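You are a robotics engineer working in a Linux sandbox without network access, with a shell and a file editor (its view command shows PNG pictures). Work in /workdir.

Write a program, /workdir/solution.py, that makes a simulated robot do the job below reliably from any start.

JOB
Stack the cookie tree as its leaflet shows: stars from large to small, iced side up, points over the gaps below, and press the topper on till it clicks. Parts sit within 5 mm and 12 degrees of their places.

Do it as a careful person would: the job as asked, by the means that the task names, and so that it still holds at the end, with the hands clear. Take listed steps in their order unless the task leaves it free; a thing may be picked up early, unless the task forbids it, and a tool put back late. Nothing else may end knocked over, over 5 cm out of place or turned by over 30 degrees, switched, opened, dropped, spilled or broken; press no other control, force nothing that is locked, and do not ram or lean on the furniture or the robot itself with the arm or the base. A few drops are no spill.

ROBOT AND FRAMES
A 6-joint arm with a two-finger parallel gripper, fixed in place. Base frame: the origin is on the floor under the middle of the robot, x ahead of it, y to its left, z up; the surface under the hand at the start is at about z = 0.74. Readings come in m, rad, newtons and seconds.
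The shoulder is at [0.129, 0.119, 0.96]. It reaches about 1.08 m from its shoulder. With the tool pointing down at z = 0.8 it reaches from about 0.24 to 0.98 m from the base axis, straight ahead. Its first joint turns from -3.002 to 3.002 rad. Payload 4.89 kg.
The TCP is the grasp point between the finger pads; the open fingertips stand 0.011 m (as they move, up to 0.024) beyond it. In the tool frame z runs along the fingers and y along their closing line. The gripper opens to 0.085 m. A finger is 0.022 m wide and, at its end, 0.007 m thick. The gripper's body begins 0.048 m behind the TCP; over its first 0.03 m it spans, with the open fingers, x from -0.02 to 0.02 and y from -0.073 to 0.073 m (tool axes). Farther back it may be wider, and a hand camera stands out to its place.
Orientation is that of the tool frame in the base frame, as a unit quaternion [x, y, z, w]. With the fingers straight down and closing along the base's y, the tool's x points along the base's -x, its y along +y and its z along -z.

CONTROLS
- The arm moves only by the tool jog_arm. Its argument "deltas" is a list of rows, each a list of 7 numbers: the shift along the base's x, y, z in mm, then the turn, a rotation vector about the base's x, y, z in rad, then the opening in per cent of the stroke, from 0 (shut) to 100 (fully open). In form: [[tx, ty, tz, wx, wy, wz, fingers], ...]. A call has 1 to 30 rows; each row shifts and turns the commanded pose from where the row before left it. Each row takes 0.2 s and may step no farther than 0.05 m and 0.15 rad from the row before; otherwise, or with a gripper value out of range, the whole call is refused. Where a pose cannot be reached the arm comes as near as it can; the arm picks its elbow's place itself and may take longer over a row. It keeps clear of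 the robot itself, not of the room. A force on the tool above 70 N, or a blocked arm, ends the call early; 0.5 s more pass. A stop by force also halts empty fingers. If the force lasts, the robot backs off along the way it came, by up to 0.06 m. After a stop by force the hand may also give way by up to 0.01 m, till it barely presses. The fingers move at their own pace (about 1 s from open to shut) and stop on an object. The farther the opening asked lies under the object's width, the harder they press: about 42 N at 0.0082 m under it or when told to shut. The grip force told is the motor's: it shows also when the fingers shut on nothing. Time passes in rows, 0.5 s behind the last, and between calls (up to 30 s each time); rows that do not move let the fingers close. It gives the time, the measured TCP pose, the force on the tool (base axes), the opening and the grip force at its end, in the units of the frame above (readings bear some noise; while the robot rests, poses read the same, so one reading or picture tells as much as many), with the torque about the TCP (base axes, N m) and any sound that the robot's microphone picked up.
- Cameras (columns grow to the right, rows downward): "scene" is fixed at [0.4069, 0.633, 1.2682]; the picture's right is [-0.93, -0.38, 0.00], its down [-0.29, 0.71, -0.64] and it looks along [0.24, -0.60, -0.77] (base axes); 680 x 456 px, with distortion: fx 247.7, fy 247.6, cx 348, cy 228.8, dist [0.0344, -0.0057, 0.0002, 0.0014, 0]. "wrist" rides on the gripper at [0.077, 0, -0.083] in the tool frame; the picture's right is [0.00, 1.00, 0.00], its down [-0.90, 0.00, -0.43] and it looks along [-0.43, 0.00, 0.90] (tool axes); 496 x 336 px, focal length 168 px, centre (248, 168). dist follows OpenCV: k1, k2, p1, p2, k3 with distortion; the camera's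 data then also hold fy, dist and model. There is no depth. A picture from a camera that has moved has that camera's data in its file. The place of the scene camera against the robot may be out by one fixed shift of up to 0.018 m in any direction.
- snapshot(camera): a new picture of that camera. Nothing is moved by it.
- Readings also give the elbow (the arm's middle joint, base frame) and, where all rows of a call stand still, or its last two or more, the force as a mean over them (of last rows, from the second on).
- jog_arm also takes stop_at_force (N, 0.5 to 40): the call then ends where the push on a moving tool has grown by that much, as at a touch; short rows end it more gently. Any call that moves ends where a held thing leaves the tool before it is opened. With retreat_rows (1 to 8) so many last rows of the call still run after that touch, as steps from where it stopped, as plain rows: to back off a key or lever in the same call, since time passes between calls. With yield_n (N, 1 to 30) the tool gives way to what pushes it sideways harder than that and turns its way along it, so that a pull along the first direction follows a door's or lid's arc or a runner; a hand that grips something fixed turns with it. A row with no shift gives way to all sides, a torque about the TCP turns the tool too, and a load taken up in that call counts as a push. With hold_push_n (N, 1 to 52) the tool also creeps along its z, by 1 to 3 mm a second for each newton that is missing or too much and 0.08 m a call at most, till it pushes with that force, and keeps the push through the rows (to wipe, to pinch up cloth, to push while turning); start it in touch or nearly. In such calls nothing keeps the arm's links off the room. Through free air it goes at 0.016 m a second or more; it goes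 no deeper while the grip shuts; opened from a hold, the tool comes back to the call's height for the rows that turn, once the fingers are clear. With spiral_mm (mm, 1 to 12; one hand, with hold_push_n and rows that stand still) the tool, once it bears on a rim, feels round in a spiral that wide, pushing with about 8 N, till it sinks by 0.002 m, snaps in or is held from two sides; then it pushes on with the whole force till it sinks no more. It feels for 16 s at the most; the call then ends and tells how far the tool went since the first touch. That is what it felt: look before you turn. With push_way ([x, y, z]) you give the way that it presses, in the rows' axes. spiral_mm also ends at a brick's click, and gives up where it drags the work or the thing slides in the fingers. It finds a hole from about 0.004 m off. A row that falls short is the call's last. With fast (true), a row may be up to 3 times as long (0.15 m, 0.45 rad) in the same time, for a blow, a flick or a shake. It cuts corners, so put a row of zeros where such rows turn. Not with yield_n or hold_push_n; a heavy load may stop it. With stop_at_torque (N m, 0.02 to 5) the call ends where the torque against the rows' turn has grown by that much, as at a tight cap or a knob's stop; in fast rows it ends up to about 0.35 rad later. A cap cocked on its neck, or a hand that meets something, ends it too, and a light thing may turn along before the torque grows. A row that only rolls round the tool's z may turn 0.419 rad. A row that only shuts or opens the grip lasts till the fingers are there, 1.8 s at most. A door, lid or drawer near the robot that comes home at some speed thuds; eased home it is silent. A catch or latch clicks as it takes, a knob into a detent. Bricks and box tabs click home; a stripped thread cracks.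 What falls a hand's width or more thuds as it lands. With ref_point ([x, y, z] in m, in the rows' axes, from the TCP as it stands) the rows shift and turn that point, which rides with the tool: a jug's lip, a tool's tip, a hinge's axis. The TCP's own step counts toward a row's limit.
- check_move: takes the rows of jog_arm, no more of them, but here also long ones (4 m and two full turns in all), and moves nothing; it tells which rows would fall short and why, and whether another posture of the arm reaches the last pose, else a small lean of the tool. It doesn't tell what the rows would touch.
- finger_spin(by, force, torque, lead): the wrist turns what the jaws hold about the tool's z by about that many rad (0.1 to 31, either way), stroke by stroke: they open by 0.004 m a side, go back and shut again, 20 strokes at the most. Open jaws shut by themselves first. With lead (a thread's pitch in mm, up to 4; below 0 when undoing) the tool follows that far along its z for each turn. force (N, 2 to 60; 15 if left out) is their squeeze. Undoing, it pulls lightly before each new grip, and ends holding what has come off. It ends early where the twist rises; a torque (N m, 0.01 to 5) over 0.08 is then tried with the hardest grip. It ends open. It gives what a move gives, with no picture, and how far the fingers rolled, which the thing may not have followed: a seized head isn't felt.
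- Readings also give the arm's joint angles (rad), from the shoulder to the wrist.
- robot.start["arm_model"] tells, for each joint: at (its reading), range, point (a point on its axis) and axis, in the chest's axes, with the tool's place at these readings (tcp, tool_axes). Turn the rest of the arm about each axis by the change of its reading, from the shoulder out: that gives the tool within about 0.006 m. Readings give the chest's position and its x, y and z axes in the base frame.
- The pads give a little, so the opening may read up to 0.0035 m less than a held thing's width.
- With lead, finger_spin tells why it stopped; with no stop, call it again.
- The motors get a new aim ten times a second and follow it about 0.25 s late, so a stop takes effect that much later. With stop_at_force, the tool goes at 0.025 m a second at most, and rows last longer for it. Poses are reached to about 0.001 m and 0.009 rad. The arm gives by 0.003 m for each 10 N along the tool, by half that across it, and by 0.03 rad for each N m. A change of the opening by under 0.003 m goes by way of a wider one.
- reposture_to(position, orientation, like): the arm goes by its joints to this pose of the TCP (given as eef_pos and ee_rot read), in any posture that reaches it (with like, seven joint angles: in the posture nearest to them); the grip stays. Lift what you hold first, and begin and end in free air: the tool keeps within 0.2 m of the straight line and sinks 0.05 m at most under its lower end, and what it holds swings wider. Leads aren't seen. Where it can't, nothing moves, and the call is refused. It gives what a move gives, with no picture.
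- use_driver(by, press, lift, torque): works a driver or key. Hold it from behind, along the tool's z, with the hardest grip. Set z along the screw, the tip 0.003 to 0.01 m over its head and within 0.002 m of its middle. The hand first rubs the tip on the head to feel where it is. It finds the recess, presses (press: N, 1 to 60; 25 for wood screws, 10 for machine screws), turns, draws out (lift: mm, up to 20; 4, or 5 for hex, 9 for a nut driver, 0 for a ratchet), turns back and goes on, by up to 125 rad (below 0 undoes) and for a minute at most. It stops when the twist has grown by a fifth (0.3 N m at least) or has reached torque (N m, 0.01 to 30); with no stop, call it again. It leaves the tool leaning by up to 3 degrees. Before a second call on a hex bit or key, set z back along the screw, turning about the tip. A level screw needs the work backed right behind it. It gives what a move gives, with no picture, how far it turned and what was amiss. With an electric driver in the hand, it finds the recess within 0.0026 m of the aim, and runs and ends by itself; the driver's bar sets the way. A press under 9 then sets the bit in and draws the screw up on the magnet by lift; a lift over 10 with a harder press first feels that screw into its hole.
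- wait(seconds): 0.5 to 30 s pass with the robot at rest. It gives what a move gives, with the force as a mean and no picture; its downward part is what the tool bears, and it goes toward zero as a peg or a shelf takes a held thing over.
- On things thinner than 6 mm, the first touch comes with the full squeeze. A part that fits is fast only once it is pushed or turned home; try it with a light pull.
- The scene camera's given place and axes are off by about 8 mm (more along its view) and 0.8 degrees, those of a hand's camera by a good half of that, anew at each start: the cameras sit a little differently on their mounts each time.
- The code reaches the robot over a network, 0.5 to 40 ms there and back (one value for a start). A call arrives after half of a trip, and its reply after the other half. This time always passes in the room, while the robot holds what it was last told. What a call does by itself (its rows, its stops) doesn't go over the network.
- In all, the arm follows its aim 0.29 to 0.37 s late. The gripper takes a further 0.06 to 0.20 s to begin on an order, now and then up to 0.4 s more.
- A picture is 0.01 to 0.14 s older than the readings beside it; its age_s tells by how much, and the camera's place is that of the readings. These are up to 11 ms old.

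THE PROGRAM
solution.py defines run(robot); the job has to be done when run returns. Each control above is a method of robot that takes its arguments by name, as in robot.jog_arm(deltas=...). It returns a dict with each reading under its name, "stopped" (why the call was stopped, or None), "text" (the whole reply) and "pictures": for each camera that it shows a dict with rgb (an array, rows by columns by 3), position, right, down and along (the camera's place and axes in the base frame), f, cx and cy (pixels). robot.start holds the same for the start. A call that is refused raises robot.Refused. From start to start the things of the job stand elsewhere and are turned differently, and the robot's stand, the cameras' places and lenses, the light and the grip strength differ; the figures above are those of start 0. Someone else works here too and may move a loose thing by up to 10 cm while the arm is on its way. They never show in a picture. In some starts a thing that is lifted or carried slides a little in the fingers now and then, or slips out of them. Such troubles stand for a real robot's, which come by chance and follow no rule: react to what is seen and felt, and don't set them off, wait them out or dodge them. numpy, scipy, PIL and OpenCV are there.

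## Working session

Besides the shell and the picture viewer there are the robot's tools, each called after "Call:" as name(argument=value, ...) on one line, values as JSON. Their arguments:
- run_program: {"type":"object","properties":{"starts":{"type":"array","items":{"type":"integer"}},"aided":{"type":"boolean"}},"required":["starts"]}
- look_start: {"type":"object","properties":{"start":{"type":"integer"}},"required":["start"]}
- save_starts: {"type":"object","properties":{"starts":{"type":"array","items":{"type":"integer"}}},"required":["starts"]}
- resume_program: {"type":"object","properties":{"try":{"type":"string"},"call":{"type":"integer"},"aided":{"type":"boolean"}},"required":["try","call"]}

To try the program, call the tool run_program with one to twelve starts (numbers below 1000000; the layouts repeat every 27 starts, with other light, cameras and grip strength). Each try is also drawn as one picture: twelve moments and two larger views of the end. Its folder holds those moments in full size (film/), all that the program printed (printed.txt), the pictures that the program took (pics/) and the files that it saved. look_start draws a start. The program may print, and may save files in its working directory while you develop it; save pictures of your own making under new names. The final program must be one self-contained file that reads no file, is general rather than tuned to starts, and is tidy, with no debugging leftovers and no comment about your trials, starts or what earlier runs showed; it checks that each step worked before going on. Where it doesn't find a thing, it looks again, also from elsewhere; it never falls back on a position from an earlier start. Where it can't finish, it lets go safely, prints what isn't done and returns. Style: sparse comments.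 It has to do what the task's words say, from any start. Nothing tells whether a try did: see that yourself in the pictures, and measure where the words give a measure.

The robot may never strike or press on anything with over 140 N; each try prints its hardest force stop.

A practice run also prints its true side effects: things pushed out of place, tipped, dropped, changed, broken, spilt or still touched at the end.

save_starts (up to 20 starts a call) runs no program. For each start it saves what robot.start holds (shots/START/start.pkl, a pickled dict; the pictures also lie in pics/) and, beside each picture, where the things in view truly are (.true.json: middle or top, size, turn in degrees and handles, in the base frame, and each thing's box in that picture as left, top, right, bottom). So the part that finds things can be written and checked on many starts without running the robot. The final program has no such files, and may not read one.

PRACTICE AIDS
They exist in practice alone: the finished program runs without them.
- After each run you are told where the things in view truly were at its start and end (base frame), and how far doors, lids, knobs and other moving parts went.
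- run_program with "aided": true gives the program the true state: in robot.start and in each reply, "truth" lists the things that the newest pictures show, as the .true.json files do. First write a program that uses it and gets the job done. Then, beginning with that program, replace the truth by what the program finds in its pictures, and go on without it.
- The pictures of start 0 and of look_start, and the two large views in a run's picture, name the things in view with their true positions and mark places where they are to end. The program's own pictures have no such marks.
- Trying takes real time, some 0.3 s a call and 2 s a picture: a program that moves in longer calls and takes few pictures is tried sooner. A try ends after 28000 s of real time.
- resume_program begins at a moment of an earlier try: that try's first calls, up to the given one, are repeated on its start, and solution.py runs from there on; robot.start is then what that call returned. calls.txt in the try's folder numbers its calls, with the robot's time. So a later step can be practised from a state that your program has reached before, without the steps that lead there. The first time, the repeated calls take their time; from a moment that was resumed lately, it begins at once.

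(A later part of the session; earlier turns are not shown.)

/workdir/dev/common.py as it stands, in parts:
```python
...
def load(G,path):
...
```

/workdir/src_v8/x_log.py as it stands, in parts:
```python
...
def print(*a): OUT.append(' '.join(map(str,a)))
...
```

Call:
run_program(starts=[96,97,98,99,100,101,102,103,104,105,106,107])

```text
start 96: the program ran to its end; ended at 841 s after 461 calls; force stops 0; side effects: none; picture: runs/041_start96/film.png
truly, at the start (base frame, m): tree stand middle [0.584, 0.134, 0.849], turned 0.0 degrees; fondant ring middle [0.73, 0.461, 0.753], turned -49.0 degrees; star cookie middle [0.731, 0.549, 0.751], turned -176.0 degrees; fondant ring middle [0.511, 0.526, 0.751], turned 160.0 degrees; star cookie middle [0.42, -0.056, 0.746], turned -44.0 degrees; fondant ring middle [0.641, 0.509, 0.753], turned 172.0 degrees; star cookie middle [0.725, -0.089, 0.754], turned -49.0 degrees; fondant ring middle [0.42, 0.212, 0.745], turned -149.0 degrees; star cookie middle [0.728, 0.318, 0.754], turned 3.0 degrees; fondant ring middle [0.469, 0.171, 0.745], turned 29.0 degrees; star cookie middle [0.632, -0.292, 0.752], turned 169.0 degrees; fondant ring middle [0.623, -0.098, 0.753], turned -71.0 degrees; star cookie middle [0.412, 0.463, 0.746], turned -34.0 degrees; fondant ring middle [0.61, -0.178, 0.753], turned -14.0 degrees; star cookie middle [0.628, 0.331, 0.754], turned -37.0 degrees; fondant ring middle [0.625, -0.017, 0.753], turned 147.0 degrees
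truly, at the end (base frame, m): tree stand middle [0.584, 0.134, 0.849], turned 0.0 degrees; fondant ring middle [0.583, 0.134, 0.904], turned -72.0 degrees; star cookie middle [0.585, 0.134, 0.779], turned 150.0 degrees; fondant ring middle [0.584, 0.134, 0.927], turned 118.0 degrees; star cookie middle [0.584, 0.135, 0.802], turned -61.0 degrees; star cookie middle [0.584, 0.135, 0.824], turned -30.0 degrees; star cookie middle [0.584, 0.134, 0.847], turned -1.0 degrees; star cookie middle [0.583, 0.135, 0.87], turned -150.0 degrees; star cookie middle [0.584, 0.134, 0.893], turned -60.0 degrees; star cookie middle [0.584, 0.134, 0.916], turned -90.0 degrees; star cookie middle [0.583, 0.134, 0.939], turned -120.0 degrees; sugar topper middle [0.584, 0.134, 0.97], turned -90.0 degrees

start 97: the program ran to its end; ended at 274 s after 122 calls; force stops 0; side effects: none; picture: runs/041_start97/film.png
truly, at the start (base frame, m): tree stand middle [0.557, 0.082, 0.849], turned -88.0 degrees; fondant ring middle [0.623, 0.394, 0.753], turned 95.0 degrees; star cookie middle [0.783, 0.458, 0.754], turned 85.0 degrees; fondant ring middle [0.673, 0.296, 0.753], turned 20.0 degrees; star cookie middle [0.767, -0.281, 0.754], turned 156.0 degrees; fondant ring middle [0.688, 0.109, 0.745], turned -91.0 degrees; star cookie middle [0.73, -0.085, 0.754], turned -37.0 degrees; fondant ring middle [0.513, 0.268, 0.753], turned -178.0 degrees; star cookie middle [0.757, 0.283, 0.754], turned -79.0 degrees; fondant ring middle [0.516, 0.193, 0.75], turned 160.0 degrees; star cookie middle [0.402, -0.086, 0.746], turned -156.0 degrees; fondant ring middle [0.603, -0.177, 0.753], turned 55.0 degrees; star cookie middle [0.409, 0.35, 0.746], turned -66.0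 degrees; fondant ring middle [0.568, -0.343, 0.745], turned -164.0 degrees; star cookie middle [0.675, 0.521, 0.746], turned 92.0 degrees; fondant ring middle [0.397, 0.073, 0.745], turned 96.0 degrees
truly, at the end (base frame, m): tree stand middle [0.557, 0.082, 0.849], turned -88.0 degrees; fondant ring middle [0.623, 0.394, 0.753], turned 95.0 degrees; star cookie middle [0.783, 0.458, 0.754], turned 85.0 degrees; fondant ring middle [0.673, 0.296, 0.753], turned 20.0 degrees; star cookie middle [0.767, -0.281, 0.754], turned 156.0 degrees; fondant ring middle [0.688, 0.109, 0.745], turned -91.0 degrees; star cookie middle [0.73, -0.085, 0.754], turned -37.0 degrees; fondant ring middle [0.556, 0.082, 0.767], turned 172.0 degrees; star cookie middle [0.757, 0.283, 0.754], turned -79.0 degrees; fondant ring middle [0.516, 0.193, 0.75], turned 160.0 degrees; star cookie middle [0.402, -0.086, 0.746], turned -156.0 degrees; fondant ring middle [0.603, -0.177, 0.753], turned 55.0 degrees; star cookie middle [0.409, 0.35, 0.746], turned -66.0 degrees; fondant ring middle [0.568, -0.343, 0.745], turned -164.0 degrees; star cookie middle [0.675, 0.521, 0.746], turned 92.0 degrees; fondant ring middle [0.397, 0.073, 0.745], turned 96.0 degrees
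Trying again: the 114 mm star is not where it was.
Not done: no 114 mm star was found within reach. Not on the tree: 114 mm star, ring, 104 mm star, ring, 94 mm star, ring, 84 mm star, ring, 74 mm star, ring, 64 mm star, ring, 54 mm star, ring, 44 mm star, topper.

start 98: the program ran to its end; ended at 1037 s after 551 calls; force stops 0; side effects: none; picture: runs/041_start98/film.png
truly, at the start (base frame, m): tree stand middle [0.7, 0.24, 0.849], turned -90.0 degrees; fondant ring middle [0.615, 0.547, 0.753], turned 35.0 degrees; star cookie middle [0.74, 0.55, 0.754], turned -177.0 degrees; fondant ring middle [0.543, 0.239, 0.745], turned -3.0 degrees; star cookie middle [0.863, -0.074, 0.754], turned 42.0 degrees; fondant ring middle [0.678, 0.712, 0.745], turned -48.0 degrees; star cookie middle [0.857, 0.252, 0.746], turned -4.0 degrees; fondant ring middle [0.592, 0.188, 0.745], turned -178.0 degrees; star cookie middle [0.854, 0.371, 0.754], turned 178.0 degrees; fondant ring middle [0.839, 0.169, 0.745], turned 149.0 degrees; star cookie middle [0.691, -0.031, 0.754], turned 8.0 degrees; fondant ring middle [0.503, 0.179, 0.745], turned 104.0 degrees; star cookie middle [0.618, 0.415, 0.754], turned 106.0 degrees; fondant ring middle [0.826, 0.088, 0.753], turned -166.0 degrees; star cookie middle [0.715, 0.433, 0.754], turned -90.0 degrees; fondant ring middle [0.681, -0.124, 0.753], turned 27.0 degrees
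truly, at the end (base frame, m): tree stand middle [0.7, 0.24, 0.849], turned -90.0 degrees; star cookie middle [0.701, 0.239, 0.779], turned 150.0 degrees; star cookie middle [0.699, 0.24, 0.802], turned 60.0 degrees; star cookie middle [0.7, 0.239, 0.824], turned -91.0 degrees; star cookie middle [0.7, 0.239, 0.847], turned 119.0 degrees; fondant ring middle [0.701, 0.24, 0.927], turned 159.0 degrees; star cookie middle [0.699, 0.24, 0.87], turned 30.0 degrees; star cookie middle [0.699, 0.24, 0.893], turned 120.0 degrees; star cookie middle [0.7, 0.24, 0.916], turned -149.0 degrees; star cookie middle [0.701, 0.24, 0.939], turned 0.0 degrees; sugar topper middle [0.7, 0.24, 0.97], turned 90.0 degrees
Trying again: stopped in row 8: the held thing left the tool.
Trying again: the ring is not where it was.
Trying again: stopped in row 11: the held thing left the tool.

start 99: the program ran to its end; ended at 881 s after 467 calls; force stops 0; side effects: none; picture: runs/041_start99/film.png
truly, at the start (base frame, m): tree stand middle [0.6, 0.04, 0.849], turned -90.0 degrees; fondant ring middle [0.42, 0.157, 0.745], turned 142.0 degrees; star cookie middle [0.747, 0.385, 0.754], turned 57.0 degrees; fondant ring middle [0.628, 0.299, 0.753], turned -58.0 degrees; star cookie middle [0.745, -0.353, 0.752], turned 115.0 degrees; fondant ring middle [0.486, 0.176, 0.751], turned 1.0 degrees; star cookie middle [0.749, -0.097, 0.754], turned -104.0 degrees; fondant ring middle [0.727, 0.016, 0.745], turned 128.0 degrees; star cookie middle [0.687, 0.199, 0.754], turned 107.0 degrees; fondant ring middle [0.646, -0.122, 0.753], turned 81.0 degrees; star cookie middle [0.432, -0.309, 0.746], turned 148.0 degrees; fondant ring middle [0.738, -0.223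, 0.753], turned 79.0 degrees; star cookie middle [0.437, 0.082, 0.746], turned -85.0 degrees; fondant ring middle [0.584, -0.131, 0.753], turned 101.0 degrees; star cookie middle [0.618, 0.423, 0.754], turned -34.0 degrees; fondant ring middle [0.435, -0.054, 0.745], turned 150.0 degrees
truly, at the end (base frame, m): tree stand middle [0.6, 0.04, 0.849], turned -90.0 degrees; star cookie middle [0.6, 0.039, 0.779], turned 30.0 degrees; star cookie middle [0.599, 0.039, 0.802], turned -180.0 degrees; star cookie middle [0.599, 0.039, 0.824], turned -90.0 degrees; star cookie middle [0.6, 0.04, 0.847], turned 121.0 degrees; star cookie middle [0.599, 0.039, 0.87], turned -151.0 degrees; star cookie middle [0.6, 0.039, 0.893], turned -120.0 degrees; star cookie middle [0.6, 0.039, 0.916], turned -90.0 degrees; star cookie middle [0.6, 0.04, 0.939], turned 60.0 degrees; sugar topper middle [0.6, 0.04, 0.97], turned 90.0 degrees

start 100: the program ran to its end; ended at 861 s after 465 calls; force stops 0; side effects: none; picture: runs/041_start100/film.png
truly, at the start (base frame, m): tree stand middle [0.731, 0.203, 0.849], turned -87.0 degrees; fondant ring middle [0.935, 0.433, 0.753], turned -10.0 degrees; star cookie middle [0.896, 0.253, 0.75], turned -99.0 degrees; fondant ring middle [0.751, 0.611, 0.745], turned -127.0 degrees; star cookie middle [0.832, -0.187, 0.754], turned 49.0 degrees; fondant ring middle [0.581, 0.552, 0.745], turned -57.0 degrees; star cookie middle [0.79, 0.007, 0.754], turned -87.0 degrees; fondant ring middle [0.519, 0.278, 0.745], turned -115.0 degrees; star cookie middle [0.528, 0.461, 0.746], turned 100.0 degrees; fondant ring middle [0.939, 0.121, 0.745], turned -117.0 degrees; star cookie middle [0.59, -0.021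, 0.754], turned -19.0 degrees; fondant ring middle [0.592, 0.231, 0.745], turned 80.0 degrees; star cookie middle [0.81, 0.438, 0.754], turned 2.0 degrees; fondant ring middle [0.566, -0.15, 0.751], turned -175.0 degrees; star cookie middle [0.932, 0.513, 0.754], turned -140.0 degrees; fondant ring middle [0.647, -0.15, 0.753], turned -34.0 degrees
truly, at the end (base frame, m): tree stand middle [0.731, 0.203, 0.849], turned -87.0 degrees; fondant ring middle [0.732, 0.203, 0.927], turned 21.0 degrees; star cookie middle [0.732, 0.204, 0.779], turned -150.0 degrees; star cookie middle [0.732, 0.205, 0.802], turned 120.0 degrees; star cookie middle [0.732, 0.204, 0.824], turned -90.0 degrees; star cookie middle [0.732, 0.204, 0.847], turned 60.0 degrees; star cookie middle [0.73, 0.204, 0.87], turned -30.0 degrees; star cookie middle [0.732, 0.204, 0.893], turned -1.0 degrees; star cookie middle [0.731, 0.204, 0.916], turned -150.0 degrees; star cookie middle [0.731, 0.204, 0.939], turned -60.0 degrees; sugar topper middle [0.731, 0.203, 0.97], turned 90.0 degrees

start 101: the program ran to its end; ended at 893 s after 483 calls; force stops 0; side effects: none; picture: runs/041_start101/film.png
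truly, at the start (base frame, m): tree stand middle [0.569, 0.182, 0.849], turned -93.0 degrees; fondant ring middle [0.58, 0.448, 0.753], turned 82.0 degrees; star cookie middle [0.793, 0.574, 0.754], turned -118.0 degrees; fondant ring middle [0.59, 0.335, 0.753], turned 132.0 degrees; star cookie middle [0.409, -0.023, 0.746], turned -99.0 degrees; fondant ring middle [0.455, 0.441, 0.745], turned -127.0 degrees; star cookie middle [0.657, 0.008, 0.754], turned 158.0 degrees; fondant ring middle [0.738, 0.217, 0.745], turned -19.0 degrees; star cookie middle [0.724, 0.409, 0.754], turned -133.0 degrees; fondant ring middle [0.685, 0.255, 0.745], turned 153.0 degrees; star cookie middle [0.817, -0.132, 0.751], turned 140.0 degrees; fondant ring middle [0.541, -0.081, 0.753], turned 69.0 degrees; star cookie middle [0.66, 0.645, 0.746], turned 158.0 degrees; fondant ring middle [0.734, 0.124, 0.745], turned -106.0 degrees; star cookie middle [0.403, 0.515, 0.746], turned 75.0 degrees; fondant ring middle [0.599, -0.132, 0.753], turned -158.0 degrees
truly, at the end (base frame, m): tree stand middle [0.569, 0.182, 0.849], turned -93.0 degrees; star cookie middle [0.57, 0.181, 0.779], turned -150.0 degrees; star cookie middle [0.57, 0.182, 0.802], turned -120.0 degrees; star cookie middle [0.57, 0.181, 0.824], turned 151.0 degrees; star cookie middle [0.569, 0.181, 0.847], turned -121.0 degrees; star cookie middle [0.569, 0.181, 0.87], turned 150.0 degrees; star cookie middle [0.569, 0.181, 0.893], turned 119.0 degrees; star cookie middle [0.57, 0.181, 0.916], turned 30.0 degrees; star cookie middle [0.568, 0.182, 0.939], turned 0.0 degrees; sugar topper middle [0.569, 0.182, 0.97], turned -90.0 degrees
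Trying again: the fingers missed the ring.
Trying again: the ring is not where it was.

start 102: the program ran to its end; ended at 968 s after 482 calls; force stops 0; side effects: none; picture: runs/041_start102/film.png
truly, at the start (base frame, m): tree stand middle [0.68, 0.1, 0.849], turned -86.0 degrees; fondant ring middle [0.835, 0.375, 0.753], turned 94.0 degrees; star cookie middle [0.938, 0.421, 0.751], turned -7.0 degrees; fondant ring middle [0.469, 0.322, 0.745], turned -171.0 degrees; star cookie middle [0.933, -0.277, 0.751], turned -172.0 degrees; fondant ring middle [0.871, 0.17, 0.745], turned 62.0 degrees; star cookie middle [0.817, -0.063, 0.754], turned 58.0 degrees; fondant ring middle [0.607, 0.245, 0.75], turned 110.0 degrees; star cookie middle [0.843, 0.283, 0.754], turned -11.0 degrees; fondant ring middle [0.548, -0.041, 0.745], turned -63.0 degrees; star cookie middle [0.725, -0.24, 0.754], turned 9.0 degrees; fondant ring middle [0.826, 0.078, 0.745], turned 30.0 degrees; star cookie middle [0.738, 0.256, 0.754], turned -150.0 degrees; fondant ring middle [0.637, -0.275, 0.753], turned 57.0 degrees; star cookie middle [0.745, 0.38, 0.754], turned -85.0 degrees; fondant ring middle [0.544, -0.165, 0.745], turned 115.0 degrees
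truly, at the end (base frame, m): tree stand middle [0.68, 0.1, 0.849], turned -86.0 degrees; star cookie middle [0.68, 0.1, 0.779], turned -30.0 degrees; star cookie middle [0.68, 0.1, 0.802], turned -120.0 degrees; star cookie middle [0.68, 0.1, 0.824], turned 90.0 degrees; star cookie middle [0.679, 0.099, 0.847], turned 59.0 degrees; star cookie middle [0.679, 0.1, 0.87], turned 30.0 degrees; fondant ring middle [0.68, 0.1, 0.927], turned 39.0 degrees; star cookie middle [0.68, 0.1, 0.893], turned 179.0 degrees; star cookie middle [0.68, 0.1, 0.916], turned -91.0 degrees; star cookie middle [0.68, 0.1, 0.939], turned 180.0 degrees; sugar topper middle [0.68, 0.1, 0.97], turned 90.0 degrees
Trying again: the ring is not where it was.
Trying again: the ring is not where it was.

start 103: the program ran to its end; ended at 897 s after 463 calls; force stops 0; side effects: none; picture: runs/041_start103/film.png
truly, at the start (base frame, m): tree stand middle [0.681, 0.047, 0.849], turned -84.0 degrees; star cookie middle [0.869, 0.347, 0.754], turned 134.0 degrees; fondant ring middle [0.816, 0.086, 0.745], turned 152.0 degrees; star cookie middle [0.912, -0.265, 0.754], turned 149.0 degrees; fondant ring middle [0.598, 0.194, 0.75], turned 155.0 degrees; star cookie middle [0.866, -0.037, 0.75], turned 83.0 degrees; fondant ring middle [0.552, 0.371, 0.745], turned 144.0 degrees; star cookie middle [0.835, 0.21, 0.754], turned -14.0 degrees; fondant ring middle [0.78, -0.105, 0.753], turned 39.0 degrees; star cookie middle [0.675, -0.294, 0.754], turned -27.0 degrees; fondant ring middle [0.78, -0.419, 0.745], turned -89.0 degrees; star cookie middle [0.529, -0.054, 0.746], turned 113.0 degrees; fondant ring middle [0.664, -0.158, 0.753], turned -20.0 degrees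; star cookie middle [0.715, 0.254, 0.754], turned -48.0 degrees; fondant ring middle [0.609, -0.135, 0.75], turned 84.0 degrees; star cookie middle [0.881, 0.098, 0.746], turned -65.0 degrees
truly, at the end (base frame, m): tree stand middle [0.681, 0.047, 0.849], turned -84.0 degrees; star cookie middle [0.68, 0.047, 0.779], turned 150.0 degrees; fondant ring middle [0.68, 0.047, 0.927], turned 66.0 degrees; star cookie middle [0.681, 0.046, 0.802], turned -180.0 degrees; star cookie middle [0.682, 0.046, 0.824], turned 30.0 degrees; star cookie middle [0.681, 0.047, 0.847], turned 0.0 degrees; star cookie middle [0.681, 0.046, 0.87], turned 30.0 degrees; star cookie middle [0.681, 0.046, 0.893], turned 120.0 degrees; star cookie middle [0.68, 0.047, 0.916], turned -90.0 degrees; star cookie middle [0.681, 0.047, 0.939], turned -60.0 degrees; sugar topper middle [0.681, 0.047, 0.97], turned 90.0 degrees
Trying again: the ring is not where it was.

start 104: the program ran to its end; ended at 962 s after 495 calls; force stops 0; side effects: none; picture: runs/041_start104/film.png
truly, at the start (base frame, m): tree stand middle [0.7, 0.24, 0.849], turned -90.0 degrees; fondant ring middle [0.717, 0.485, 0.753], turned -54.0 degrees; star cookie middle [0.859, 0.629, 0.753], turned 122.0 degrees; fondant ring middle [0.538, 0.478, 0.745], turned 45.0 degrees; star cookie middle [0.847, -0.11, 0.754], turned 94.0 degrees; fondant ring middle [0.897, 0.369, 0.753], turned 163.0 degrees; star cookie middle [0.711, -0.171, 0.751], turned -173.0 degrees; fondant ring middle [0.799, 0.392, 0.753], turned -16.0 degrees; star cookie middle [0.509, 0.278, 0.746], turned -147.0 degrees; fondant ring middle [0.672, 0.137, 0.75], turned -12.0 degrees; star cookie middle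 [0.469, 0.016, 0.746], turned 154.0 degrees; fondant ring middle [0.58, 0.122, 0.745], turned -147.0 degrees; star cookie middle [0.808, 0.487, 0.754], turned 97.0 degrees; fondant ring middle [0.813, 0.202, 0.745], turned 98.0 degrees; star cookie middle [0.665, 0.594, 0.754], turned -15.0 degrees; fondant ring middle [0.631, -0.006, 0.753], turned -1.0 degrees
truly, at the end (base frame, m): tree stand middle [0.7, 0.24, 0.849], turned -90.0 degrees; star cookie middle [0.7, 0.239, 0.779], turned 90.0 degrees; star cookie middle [0.701, 0.24, 0.802], turned 120.0 degrees; fondant ring middle [0.7, 0.239, 0.904], turned 157.0 degrees; star cookie middle [0.7, 0.239, 0.824], turned -150.0 degrees; star cookie middle [0.701, 0.239, 0.847], turned 180.0 degrees; star cookie middle [0.7, 0.24, 0.87], turned 150.0 degrees; star cookie middle [0.701, 0.24, 0.893], turned 120.0 degrees; fondant ring middle [0.7, 0.24, 0.927], turned 172.0 degrees; star cookie middle [0.699, 0.239, 0.916], turned -30.0 degrees; fondant ring middle [0.7, 0.239, 0.881], turned 7.0 degrees; star cookie middle [0.7, 0.239, 0.939], turned -179.0 degrees; sugar topper middle [0.7, 0.24, 0.97], turned -90.0 degrees

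start 105: the program ran to its end; ended at 889 s after 473 calls; force stops 0; side effects: none; picture: runs/041_start105/film.png
truly, at the start (base frame, m): tree stand middle [0.713, 0.183, 0.849], turned -90.0 degrees; fondant ring middle [0.662, 0.31, 0.753], turned 15.0 degrees; star cookie middle [0.792, 0.548, 0.754], turned 24.0 degrees; fondant ring middle [0.599, 0.554, 0.751], turned 57.0 degrees; star cookie middle [0.832, -0.184, 0.754], turned -75.0 degrees; fondant ring middle [0.832, 0.239, 0.745], turned -50.0 degrees; star cookie middle [0.846, 0.04, 0.754], turned 100.0 degrees; fondant ring middle [0.595, 0.118, 0.745], turned -29.0 degrees; star cookie middle [0.779, 0.37, 0.754], turned 168.0 degrees; fondant ring middle [0.692, -0.246, 0.745], turned -86.0 degrees; star cookie middle [0.717, -0.139, 0.754], turned 11.0 degrees; fondant ring middle [0.566, 0.247, 0.745], turned 60.0 degrees; star cookie middle [0.65, 0.397, 0.754], turned -173.0 degrees; fondant ring middle [0.6, -0.108, 0.753], turned -154.0 degrees; star cookie middle [0.492, 0.275, 0.746], turned 41.0 degrees; fondant ring middle [0.677, 0.031, 0.753], turned -79.0 degrees
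truly, at the end (base frame, m): tree stand middle [0.713, 0.183, 0.849], turned -90.0 degrees; star cookie middle [0.713, 0.183, 0.779], turned -30.0 degrees; fondant ring middle [0.713, 0.183, 0.904], turned 37.0 degrees; star cookie middle [0.713, 0.184, 0.802], turned -60.0 degrees; fondant ring middle [0.714, 0.183, 0.927], turned -134.0 degrees; star cookie middle [0.713, 0.183, 0.824], turned 90.0 degrees; star cookie middle [0.714, 0.183, 0.847], turned 179.0 degrees; star cookie middle [0.713, 0.183, 0.87], turned 30.0 degrees; star cookie middle [0.713, 0.183, 0.893], turned 180.0 degrees; star cookie middle [0.714, 0.183, 0.916], turned 30.0 degrees; star cookie middle [0.713, 0.183, 0.939], turned 0.0 degrees; sugar topper middle [0.713, 0.183, 0.97], turned 90.0 degrees; pastry board middle [0.745, -0.054, 0.744], turned -88.0 degrees
Trying again: the fingers missed the ring.
Trying again: the ring is not where it was.

start 106: the program ran to its end; ended at 825 s after 452 calls; force stops 0; side effects: none; picture: runs/041_start106/film.png
truly, at the start (base frame, m): tree stand middle [0.796, 0.099, 0.849], turned -87.0 degrees; fondant ring middle [0.838, 0.464, 0.753], turned 86.0 degrees; star cookie middle [0.995, 0.464, 0.754], turned -62.0 degrees; fondant ring middle [0.625, 0.034, 0.745], turned 127.0 degrees; star cookie middle [0.957, -0.3, 0.753], turned -100.0 degrees; fondant ring middle [0.887, 0.464, 0.753], turned 155.0 degrees; star cookie middle [0.952, -0.114, 0.754], turned -40.0 degrees; fondant ring middle [0.775, 0.271, 0.753], turned -161.0 degrees; star cookie middle [0.954, 0.056, 0.746], turned -77.0 degrees; fondant ring middle [0.67, 0.21, 0.745], turned 96.0 degrees; star cookie middle [0.825, -0.24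, 0.754], turned 9.0 degrees; fondant ring middle [0.574, -0.222, 0.745], turned 120.0 degrees; star cookie middle [0.71, 0.435, 0.754], turned -42.0 degrees; fondant ring middle [0.615, -0.112, 0.745], turned 5.0 degrees; star cookie middle [0.529, 0.184, 0.746], turned -41.0 degrees; fondant ring middle [0.606, -0.296, 0.745], turned 98.0 degrees
truly, at the end (base frame, m): tree stand middle [0.796, 0.099, 0.849], turned -87.0 degrees; star cookie middle [0.795, 0.099, 0.779], turned -90.0 degrees; star cookie middle [0.796, 0.099, 0.802], turned -60.0 degrees; star cookie middle [0.796, 0.099, 0.824], turned -30.0 degrees; fondant ring middle [0.797, 0.099, 0.904], turned -159.0 degrees; star cookie middle [0.796, 0.099, 0.847], turned -120.0 degrees; fondant ring middle [0.795, 0.099, 0.927], turned 83.0 degrees; star cookie middle [0.797, 0.099, 0.87], turned 30.0 degrees; star cookie middle [0.796, 0.099, 0.893], turned -60.0 degrees; star cookie middle [0.796, 0.099, 0.916], turned -90.0 degrees; star cookie middle [0.796, 0.098, 0.939], turned 120.0 degrees; sugar topper middle [0.796, 0.099, 0.97], turned 90.0 degrees

start 107: the program ran to its end; ended at 898 s after 458 calls; force stops 0; side effects: none; picture: runs/041_start107/film.png
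truly, at the start (base frame, m): tree stand middle [0.752, 0.171, 0.849], turned -90.0 degrees; fondant ring middle [0.606, 0.623, 0.745], turned -82.0 degrees; star cookie middle [0.979, 0.48, 0.752], turned 167.0 degrees; fondant ring middle [0.662, 0.292, 0.751], turned 172.0 degrees; star cookie middle [0.96, -0.141, 0.753], turned -177.0 degrees; fondant ring middle [0.927, 0.162, 0.745], turned -162.0 degrees; star cookie middle [0.88, 0.015, 0.754], turned -37.0 degrees; fondant ring middle [0.694, 0.448, 0.753], turned -6.0 degrees; star cookie middle [0.82, 0.523, 0.754], turned 94.0 degrees; fondant ring middle [0.564, 0.02, 0.745], turned -11.0 degrees; star cookie middle [0.724, -0.187, 0.754], turned 95.0 degrees; fondant ring middle [0.651, -0.188, 0.751], turned -131.0 degrees; star cookie middle [0.764, 0.378, 0.754], turned -36.0 degrees; fondant ring middle [0.677, -0.006, 0.753], turned -70.0 degrees; star cookie middle [0.572, 0.381, 0.746], turned 5.0 degrees; fondant ring middle [0.55, -0.039, 0.745], turned 99.0 degrees
truly, at the end (base frame, m): tree stand middle [0.752, 0.171, 0.849], turned -90.0 degrees; star cookie middle [0.752, 0.171, 0.779], turned 150.0 degrees; fondant ring middle [0.752, 0.17, 0.927], turned -111.0 degrees; star cookie middle [0.752, 0.171, 0.802], turned -120.0 degrees; fondant ring middle [0.752, 0.171, 0.881], turned 172.0 degrees; star cookie middle [0.751, 0.17, 0.824], turned -31.0 degrees; star cookie middle [0.752, 0.171, 0.847], turned 59.0 degrees; star cookie middle [0.751, 0.172, 0.87], turned 90.0 degrees; fondant ring middle [0.751, 0.171, 0.904], turned -6.0 degrees; star cookie middle [0.752, 0.171, 0.893], turned -60.0 degrees; star cookie middle [0.752, 0.17, 0.916], turned -29.0 degrees; star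 cookie middle [0.751, 0.171, 0.939], turned -60.0 degrees; sugar topper middle [0.752, 0.171, 0.97], turned -90.0 degrees
```

```bash
cd /workdir; python3 - <<'E'
import json,glob,re,numpy as np,cv2
fs=sorted(glob.glob('runs/041_start97/pics/*_wrist.json'),key=lambda f:int(re.search(r'pics/(\d+)_',f)[1]))
T=[]
for f in fs:
    j=json.load(open(f)); A=np.c_[j['right'],j['down'],j['along']]; l=(np.array([.783,.458,.757])-j['position'])@A
    if l[2]<=0: continue
    u,v=j['f']*l[:2]/l[2]+[248,168]; d=np.linalg.norm(l)
    if 20<u<476 and 10<v<326 and d<.42:
        im=cv2.imread(f[:-4]+'png'); s=int(.17*168/l[2]); c=cv2.resize(cv2.getRectSubPix(im,(s,s),(float(u),float(v))),(300,300),interpolation=cv2.INTER_CUBIC)
        cv2.putText(c,'%s d%.2f'%(re.search(r'pics/(\d+)_',f)[1],d),(4,18),0,.6,(0,255,0),2); T.append(c)
print(len(fs),len(T)); T=T[:15]; T+=[T[0]*0]*(-len(T)%5)
cv2.imwrite('pics/s6.png',np.vstack([np.hstack(T[k:k+5]) for k in range(0,len(T),5)]))
E
```

```text
54 7
```

View /workdir/pics/s6.png

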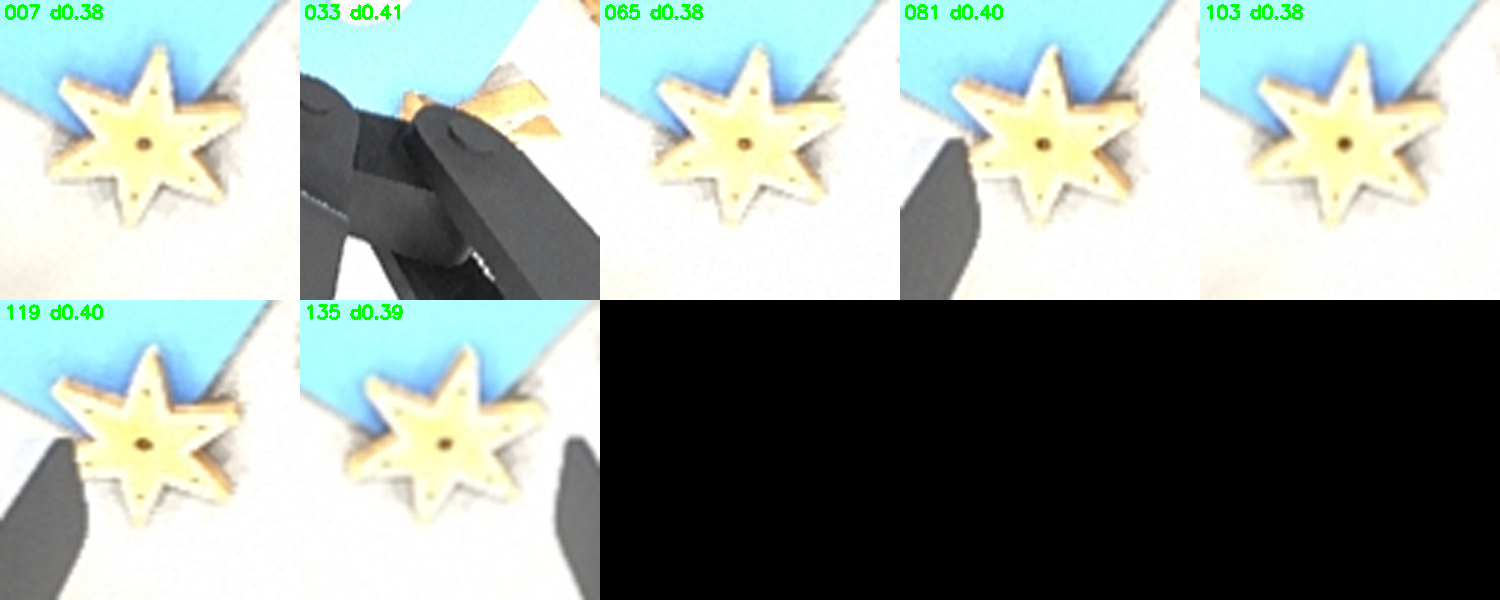

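```bash
cd /workdir; python3 - <<'E'
import glob,re,numpy as np,cv2
fs=sorted(glob.glob('runs/041_start97/pics/*_wrist.png'),key=lambda f:int(re.search(r'pics/(\d+)_',f)[1]))
print([re.search(r'pics/(\d+)_',f)[1] for f in fs])
def im(f):
    a=cv2.imread(f); cv2.putText(a,re.search(r'pics/(\d+)_',f)[1],(4,18),0,.6,(0,255,0),2); return a
T=[im(f) for f in fs[1:6]+fs[8:10]+fs[13:15]+fs[17:20]]
cv2.imwrite('pics/s6.png',np.vstack([np.hstack(T[k:k+3]) for k in range(0,12,3)]))
E
```

```text
['000', '002', '005', '007', '010', '012', '015', '017', '020', '022', '025', '027', '030', '033', '035', '047', '059', '062', '065', '067', '069', '072', '074', '076', '079', '081', '083', '086', '088', '090', '093', '096', '098', '101', '103', '105', '107', '110', '112', '114', '117', '119', '121', '123', '126', '128', '130', '133', '135', '137', '139', '141', '144', '146']
```

View /workdir/pics/s6.png

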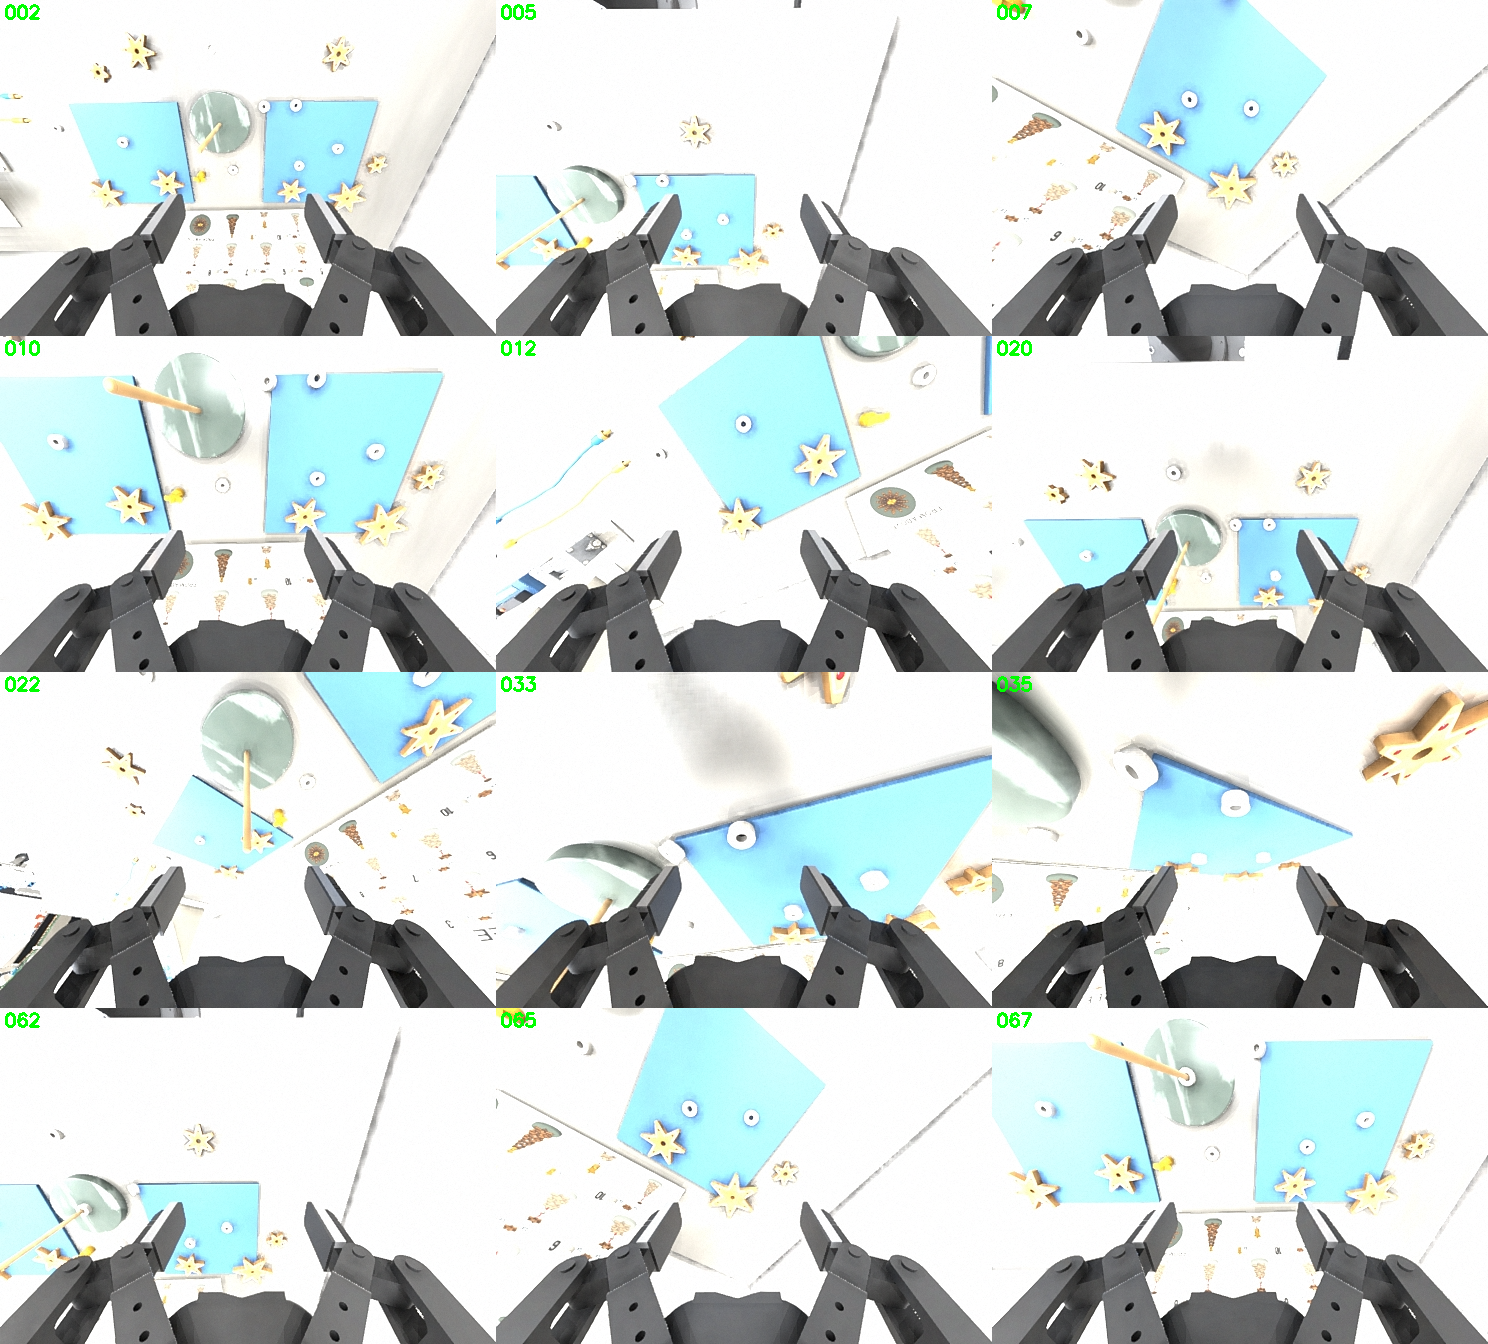

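Call:
save_starts(starts=[1000,1001,1002,1003,1004,1005,1006,1007,1008,1009,1010,1011,1012,1013,1014,1015,1016,1017,1018,1019])

```text
shots/1000: start.pkl, pics/000_scene.true.json, pics/000_wrist.true.json
shots/1001: start.pkl, pics/000_scene.true.json, pics/000_wrist.true.json
shots/1002: start.pkl, pics/000_scene.true.json, pics/000_wrist.true.json
shots/1003: start.pkl, pics/000_scene.true.json, pics/000_wrist.true.json
shots/1004: start.pkl, pics/000_scene.true.json, pics/000_wrist.true.json
shots/1005: start.pkl, pics/000_scene.true.json, pics/000_wrist.true.json
shots/1006: start.pkl, pics/000_scene.true.json, pics/000_wrist.true.json
shots/1007: start.pkl, pics/000_scene.true.json, pics/000_wrist.true.json
shots/1008: start.pkl, pics/000_scene.true.json, pics/000_wrist.true.json
shots/1009: start.pkl, pics/000_scene.true.json, pics/000_wrist.true.json
shots/1010: start.pkl, pics/000_scene.true.json, pics/000_wrist.true.json
shots/1011: start.pkl, pics/000_scene.true.json, pics/000_wrist.true.json
shots/1012: start.pkl, pics/000_scene.true.json, pics/000_wrist.true.json
shots/1013: start.pkl, pics/000_scene.true.json, pics/000_wrist.true.json
shots/1014: start.pkl, pics/000_scene.true.json, pics/000_wrist.true.json
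shots/1015: start.pkl, pics/000_scene.true.json, pics/000_wrist.true.json
shots/1016: start.pkl, pics/000_scene.true.json, pics/000_wrist.true.json
shots/1017: start.pkl, pics/000_scene.true.json, pics/000_wrist.true.json
shots/1018: start.pkl, pics/000_scene.true.json, pics/000_wrist.true.json
shots/1019: start.pkl, pics/000_scene.true.json, pics/000_wrist.true.json
```

```bash
cd /workdir; cat > dev/t73.py <<'E'
import glob,re,numpy as np,cv2,sys
S={}
for f in glob.glob('/workdir/runs/*/pics/000_wrist.png')+glob.glob('/workdir/shots/*/pics/000_wrist.png'):
    n=int(re.search(r'(?:start|shots/)(\d+)/',f)[1])
    if n in S: continue
    a=cv2.imread(f)[:190]; b=cv2.imread(f.replace('wrist','scene'))
    S[n]=(np.median(a),(a.min(2)>248).mean(),np.median(b) if b is not None else -1)
L=sorted(S,key=lambda n:S[n][0]); print(len(L))
f=lambda L:' '.join('%d:%.0f/%.2f/%.0f'%(n,*S[n]) for n in L)
print('dark',f(L[:10])); print('bright',f(L[-16:])); print(np.percentile([S[n][0] for n in L],[10,25,50,75,90]))
E
python3 dev/t73.py
```

```text
114
dark 104:86/0.00/128 1001:98/0.00/168 89:99/0.00/142 33:103/0.00/132 1018:103/0.00/135 1016:105/0.00/116 76:107/0.00/146 66:107/0.00/160 4:107/0.00/138 1013:108/0.00/163
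bright 26:152/0.00/131 1:152/0.00/158 1005:153/0.00/162 55:156/0.00/124 27:161/0.00/179 13:161/0.17/153 87:163/0.00/165 1019:163/0.10/147 11:165/0.05/154 6:165/0.09/168 25:166/0.01/157 1003:171/0.07/182 52:181/0.08/150 0:189/0.09/161 1000:190/0.08/172 97:255/0.78/133
[110.   117.   127.   144.75 159.5 ]
```

Call:
save_starts(starts=[1020,1021,1022,1023,1024,1025,1026,1027,1028,1029,1030,1031,1032,1033,1034,1035,1036,1037,1038,1039])

```text
shots/1020: start.pkl, pics/000_scene.true.json, pics/000_wrist.true.json
shots/1021: start.pkl, pics/000_scene.true.json, pics/000_wrist.true.json
shots/1022: start.pkl, pics/000_scene.true.json, pics/000_wrist.true.json
shots/1023: start.pkl, pics/000_scene.true.json, pics/000_wrist.true.json
shots/1024: start.pkl, pics/000_scene.true.json, pics/000_wrist.true.json
shots/1025: start.pkl, pics/000_scene.true.json, pics/000_wrist.true.json
shots/1026: start.pkl, pics/000_scene.true.json, pics/000_wrist.true.json
shots/1027: start.pkl, pics/000_scene.true.json, pics/000_wrist.true.json
shots/1028: start.pkl, pics/000_scene.true.json, pics/000_wrist.true.json
shots/1029: start.pkl, pics/000_scene.true.json, pics/000_wrist.true.json
shots/1030: start.pkl, pics/000_scene.true.json, pics/000_wrist.true.json
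shots/1031: start.pkl, pics/000_scene.true.json, pics/000_wrist.true.json
shots/1032: start.pkl, pics/000_scene.true.json, pics/000_wrist.true.json
shots/1033: start.pkl, pics/000_scene.true.json, pics/000_wrist.true.json
shots/1034: start.pkl, pics/000_scene.true.json, pics/000_wrist.true.json
shots/1035: start.pkl, pics/000_scene.true.json, pics/000_wrist.true.json
shots/1036: start.pkl, pics/000_scene.true.json, pics/000_wrist.true.json
shots/1037: start.pkl, pics/000_scene.true.json, pics/000_wrist.true.json
shots/1038: start.pkl, pics/000_scene.true.json, pics/000_wrist.true.json
shots/1039: start.pkl, pics/000_scene.true.json, pics/000_wrist.true.json
```

Call:
save_starts(starts=[1040,1041,1042,1043,1044,1045,1046,1047,1048,1049,1050,1051,1052,1053,1054,1055,1056,1057,1058,1059])

```text
shots/1040: start.pkl, pics/000_scene.true.json, pics/000_wrist.true.json
shots/1041: start.pkl, pics/000_scene.true.json, pics/000_wrist.true.json
shots/1042: start.pkl, pics/000_scene.true.json, pics/000_wrist.true.json
shots/1043: start.pkl, pics/000_scene.true.json, pics/000_wrist.true.json
shots/1044: start.pkl, pics/000_scene.true.json, pics/000_wrist.true.json
shots/1045: start.pkl, pics/000_scene.true.json, pics/000_wrist.true.json
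shots/1046: start.pkl, pics/000_scene.true.json, pics/000_wrist.true.json
shots/1047: start.pkl, pics/000_scene.true.json, pics/000_wrist.true.json
shots/1048: start.pkl, pics/000_scene.true.json, pics/000_wrist.true.json
shots/1049: start.pkl, pics/000_scene.true.json, pics/000_wrist.true.json
shots/1050: start.pkl, pics/000_scene.true.json, pics/000_wrist.true.json
shots/1051: start.pkl, pics/000_scene.true.json, pics/000_wrist.true.json
shots/1052: start.pkl, pics/000_scene.true.json, pics/000_wrist.true.json
shots/1053: start.pkl, pics/000_scene.true.json, pics/000_wrist.true.json
shots/1054: start.pkl, pics/000_scene.true.json, pics/000_wrist.true.json
shots/1055: start.pkl, pics/000_scene.true.json, pics/000_wrist.true.json
shots/1056: start.pkl, pics/000_scene.true.json, pics/000_wrist.true.json
shots/1057: start.pkl, pics/000_scene.true.json, pics/000_wrist.true.json
shots/1058: start.pkl, pics/000_scene.true.json, pics/000_wrist.true.json
shots/1059: start.pkl, pics/000_scene.true.json, pics/000_wrist.true.json
```

Call:
save_starts(starts=[1060,1061,1062,1063,1064,1065,1066,1067,1068,1069,1070,1071,1072,1073,1074,1075,1076,1077,1078,1079])

```text
shots/1060: start.pkl, pics/000_scene.true.json, pics/000_wrist.true.json
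shots/1061: start.pkl, pics/000_scene.true.json, pics/000_wrist.true.json
shots/1062: start.pkl, pics/000_scene.true.json, pics/000_wrist.true.json
shots/1063: start.pkl, pics/000_scene.true.json, pics/000_wrist.true.json
shots/1064: start.pkl, pics/000_scene.true.json, pics/000_wrist.true.json
shots/1065: start.pkl, pics/000_scene.true.json, pics/000_wrist.true.json
shots/1066: start.pkl, pics/000_scene.true.json, pics/000_wrist.true.json
shots/1067: start.pkl, pics/000_scene.true.json, pics/000_wrist.true.json
shots/1068: start.pkl, pics/000_scene.true.json, pics/000_wrist.true.json
shots/1069: start.pkl, pics/000_scene.true.json, pics/000_wrist.true.json
shots/1070: start.pkl, pics/000_scene.true.json, pics/000_wrist.true.json
shots/1071: start.pkl, pics/000_scene.true.json, pics/000_wrist.true.json
shots/1072: start.pkl, pics/000_scene.true.json, pics/000_wrist.true.json
shots/1073: start.pkl, pics/000_scene.true.json, pics/000_wrist.true.json
shots/1074: start.pkl, pics/000_scene.true.json, pics/000_wrist.true.json
shots/1075: start.pkl, pics/000_scene.true.json, pics/000_wrist.true.json
shots/1076: start.pkl, pics/000_scene.true.json, pics/000_wrist.true.json
shots/1077: start.pkl, pics/000_scene.true.json, pics/000_wrist.true.json
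shots/1078: start.pkl, pics/000_scene.true.json, pics/000_wrist.true.json
shots/1079: start.pkl, pics/000_scene.true.json, pics/000_wrist.true.json
```

Call:
save_starts(starts=[1080,1081,1082,1083,1084,1085,1086,1087,1088,1089,1090,1091,1092,1093,1094,1095,1096,1097,1098,1099])

```text
shots/1080: start.pkl, pics/000_scene.true.json, pics/000_wrist.true.json
shots/1081: start.pkl, pics/000_scene.true.json, pics/000_wrist.true.json
shots/1082: start.pkl, pics/000_scene.true.json, pics/000_wrist.true.json
shots/1083: start.pkl, pics/000_scene.true.json, pics/000_wrist.true.json
shots/1084: start.pkl, pics/000_scene.true.json, pics/000_wrist.true.json
shots/1085: start.pkl, pics/000_scene.true.json, pics/000_wrist.true.json
shots/1086: start.pkl, pics/000_scene.true.json, pics/000_wrist.true.json
shots/1087: start.pkl, pics/000_scene.true.json, pics/000_wrist.true.json
shots/1088: start.pkl, pics/000_scene.true.json, pics/000_wrist.true.json
shots/1089: start.pkl, pics/000_scene.true.json, pics/000_wrist.true.json
shots/1090: start.pkl, pics/000_scene.true.json, pics/000_wrist.true.json
shots/1091: start.pkl, pics/000_scene.true.json, pics/000_wrist.true.json
shots/1092: start.pkl, pics/000_scene.true.json, pics/000_wrist.true.json
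shots/1093: start.pkl, pics/000_scene.true.json, pics/000_wrist.true.json
shots/1094: start.pkl, pics/000_scene.true.json, pics/000_wrist.true.json
shots/1095: start.pkl, pics/000_scene.true.json, pics/000_wrist.true.json
shots/1096: start.pkl, pics/000_scene.true.json, pics/000_wrist.true.json
shots/1097: start.pkl, pics/000_scene.true.json, pics/000_wrist.true.json
shots/1098: start.pkl, pics/000_scene.true.json, pics/000_wrist.true.json
shots/1099: start.pkl, pics/000_scene.true.json, pics/000_wrist.true.json
```

Call:
save_starts(starts=[1100,1101,1102,1103,1104,1105,1106,1107,1108,1109,1110,1111,1112,1113,1114,1115,1116,1117,1118,1119])

```text
shots/1100: start.pkl, pics/000_scene.true.json, pics/000_wrist.true.json
shots/1101: start.pkl, pics/000_scene.true.json, pics/000_wrist.true.json
shots/1102: start.pkl, pics/000_scene.true.json, pics/000_wrist.true.json
shots/1103: start.pkl, pics/000_scene.true.json, pics/000_wrist.true.json
shots/1104: start.pkl, pics/000_scene.true.json, pics/000_wrist.true.json
shots/1105: start.pkl, pics/000_scene.true.json, pics/000_wrist.true.json
shots/1106: start.pkl, pics/000_scene.true.json, pics/000_wrist.true.json
shots/1107: start.pkl, pics/000_scene.true.json, pics/000_wrist.true.json
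shots/1108: start.pkl, pics/000_scene.true.json, pics/000_wrist.true.json
shots/1109: start.pkl, pics/000_scene.true.json, pics/000_wrist.true.json
shots/1110: start.pkl, pics/000_scene.true.json, pics/000_wrist.true.json
shots/1111: start.pkl, pics/000_scene.true.json, pics/000_wrist.true.json
shots/1112: start.pkl, pics/000_scene.true.json, pics/000_wrist.true.json
shots/1113: start.pkl, pics/000_scene.true.json, pics/000_wrist.true.json
shots/1114: start.pkl, pics/000_scene.true.json, pics/000_wrist.true.json
shots/1115: start.pkl, pics/000_scene.true.json, pics/000_wrist.true.json
shots/1116: start.pkl, pics/000_scene.true.json, pics/000_wrist.true.json
shots/1117: start.pkl, pics/000_scene.true.json, pics/000_wrist.true.json
shots/1118: start.pkl, pics/000_scene.true.json, pics/000_wrist.true.json
shots/1119: start.pkl, pics/000_scene.true.json, pics/000_wrist.true.json
```

```bash
cd /workdir; python3 dev/t73.py; python3 - <<'E'
import cv2,numpy as np
L=['runs/041_start97/pics/000_wrist.png','runs/041_start97/pics/000_scene.png','runs/026_start43/pics/000_wrist.png','shots/1000/pics/000_wrist.png','runs/041_start104/pics/000_wrist.png','runs/041_start104/pics/000_scene.png']
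T=[cv2.resize(cv2.imread(f),(496,336)) for f in L]
cv2.imwrite('pics/s6.png',np.vstack([np.hstack(T[:3]),np.hstack(T[3:])]))
E
```

```text
214
dark 1102:83/0.00/141 1062:84/0.00/194 104:86/0.00/128 1041:89/0.00/163 1001:98/0.00/168 89:99/0.00/142 1090:100/0.00/162 1115:102/0.00/138 33:103/0.00/132 1018:103/0.00/135
bright 11:165/0.05/154 6:165/0.09/168 1078:166/0.01/142 25:166/0.01/157 1052:166/0.01/172 1032:167/0.04/128 1003:171/0.07/182 1077:172/0.05/143 1099:175/0.00/155 1030:177/0.11/132 1107:178/0.00/158 1028:178/0.08/167 52:181/0.08/150 0:189/0.09/161 1000:190/0.08/172 97:255/0.78/133
[109.3 116.  126.  144.  160.7]
```

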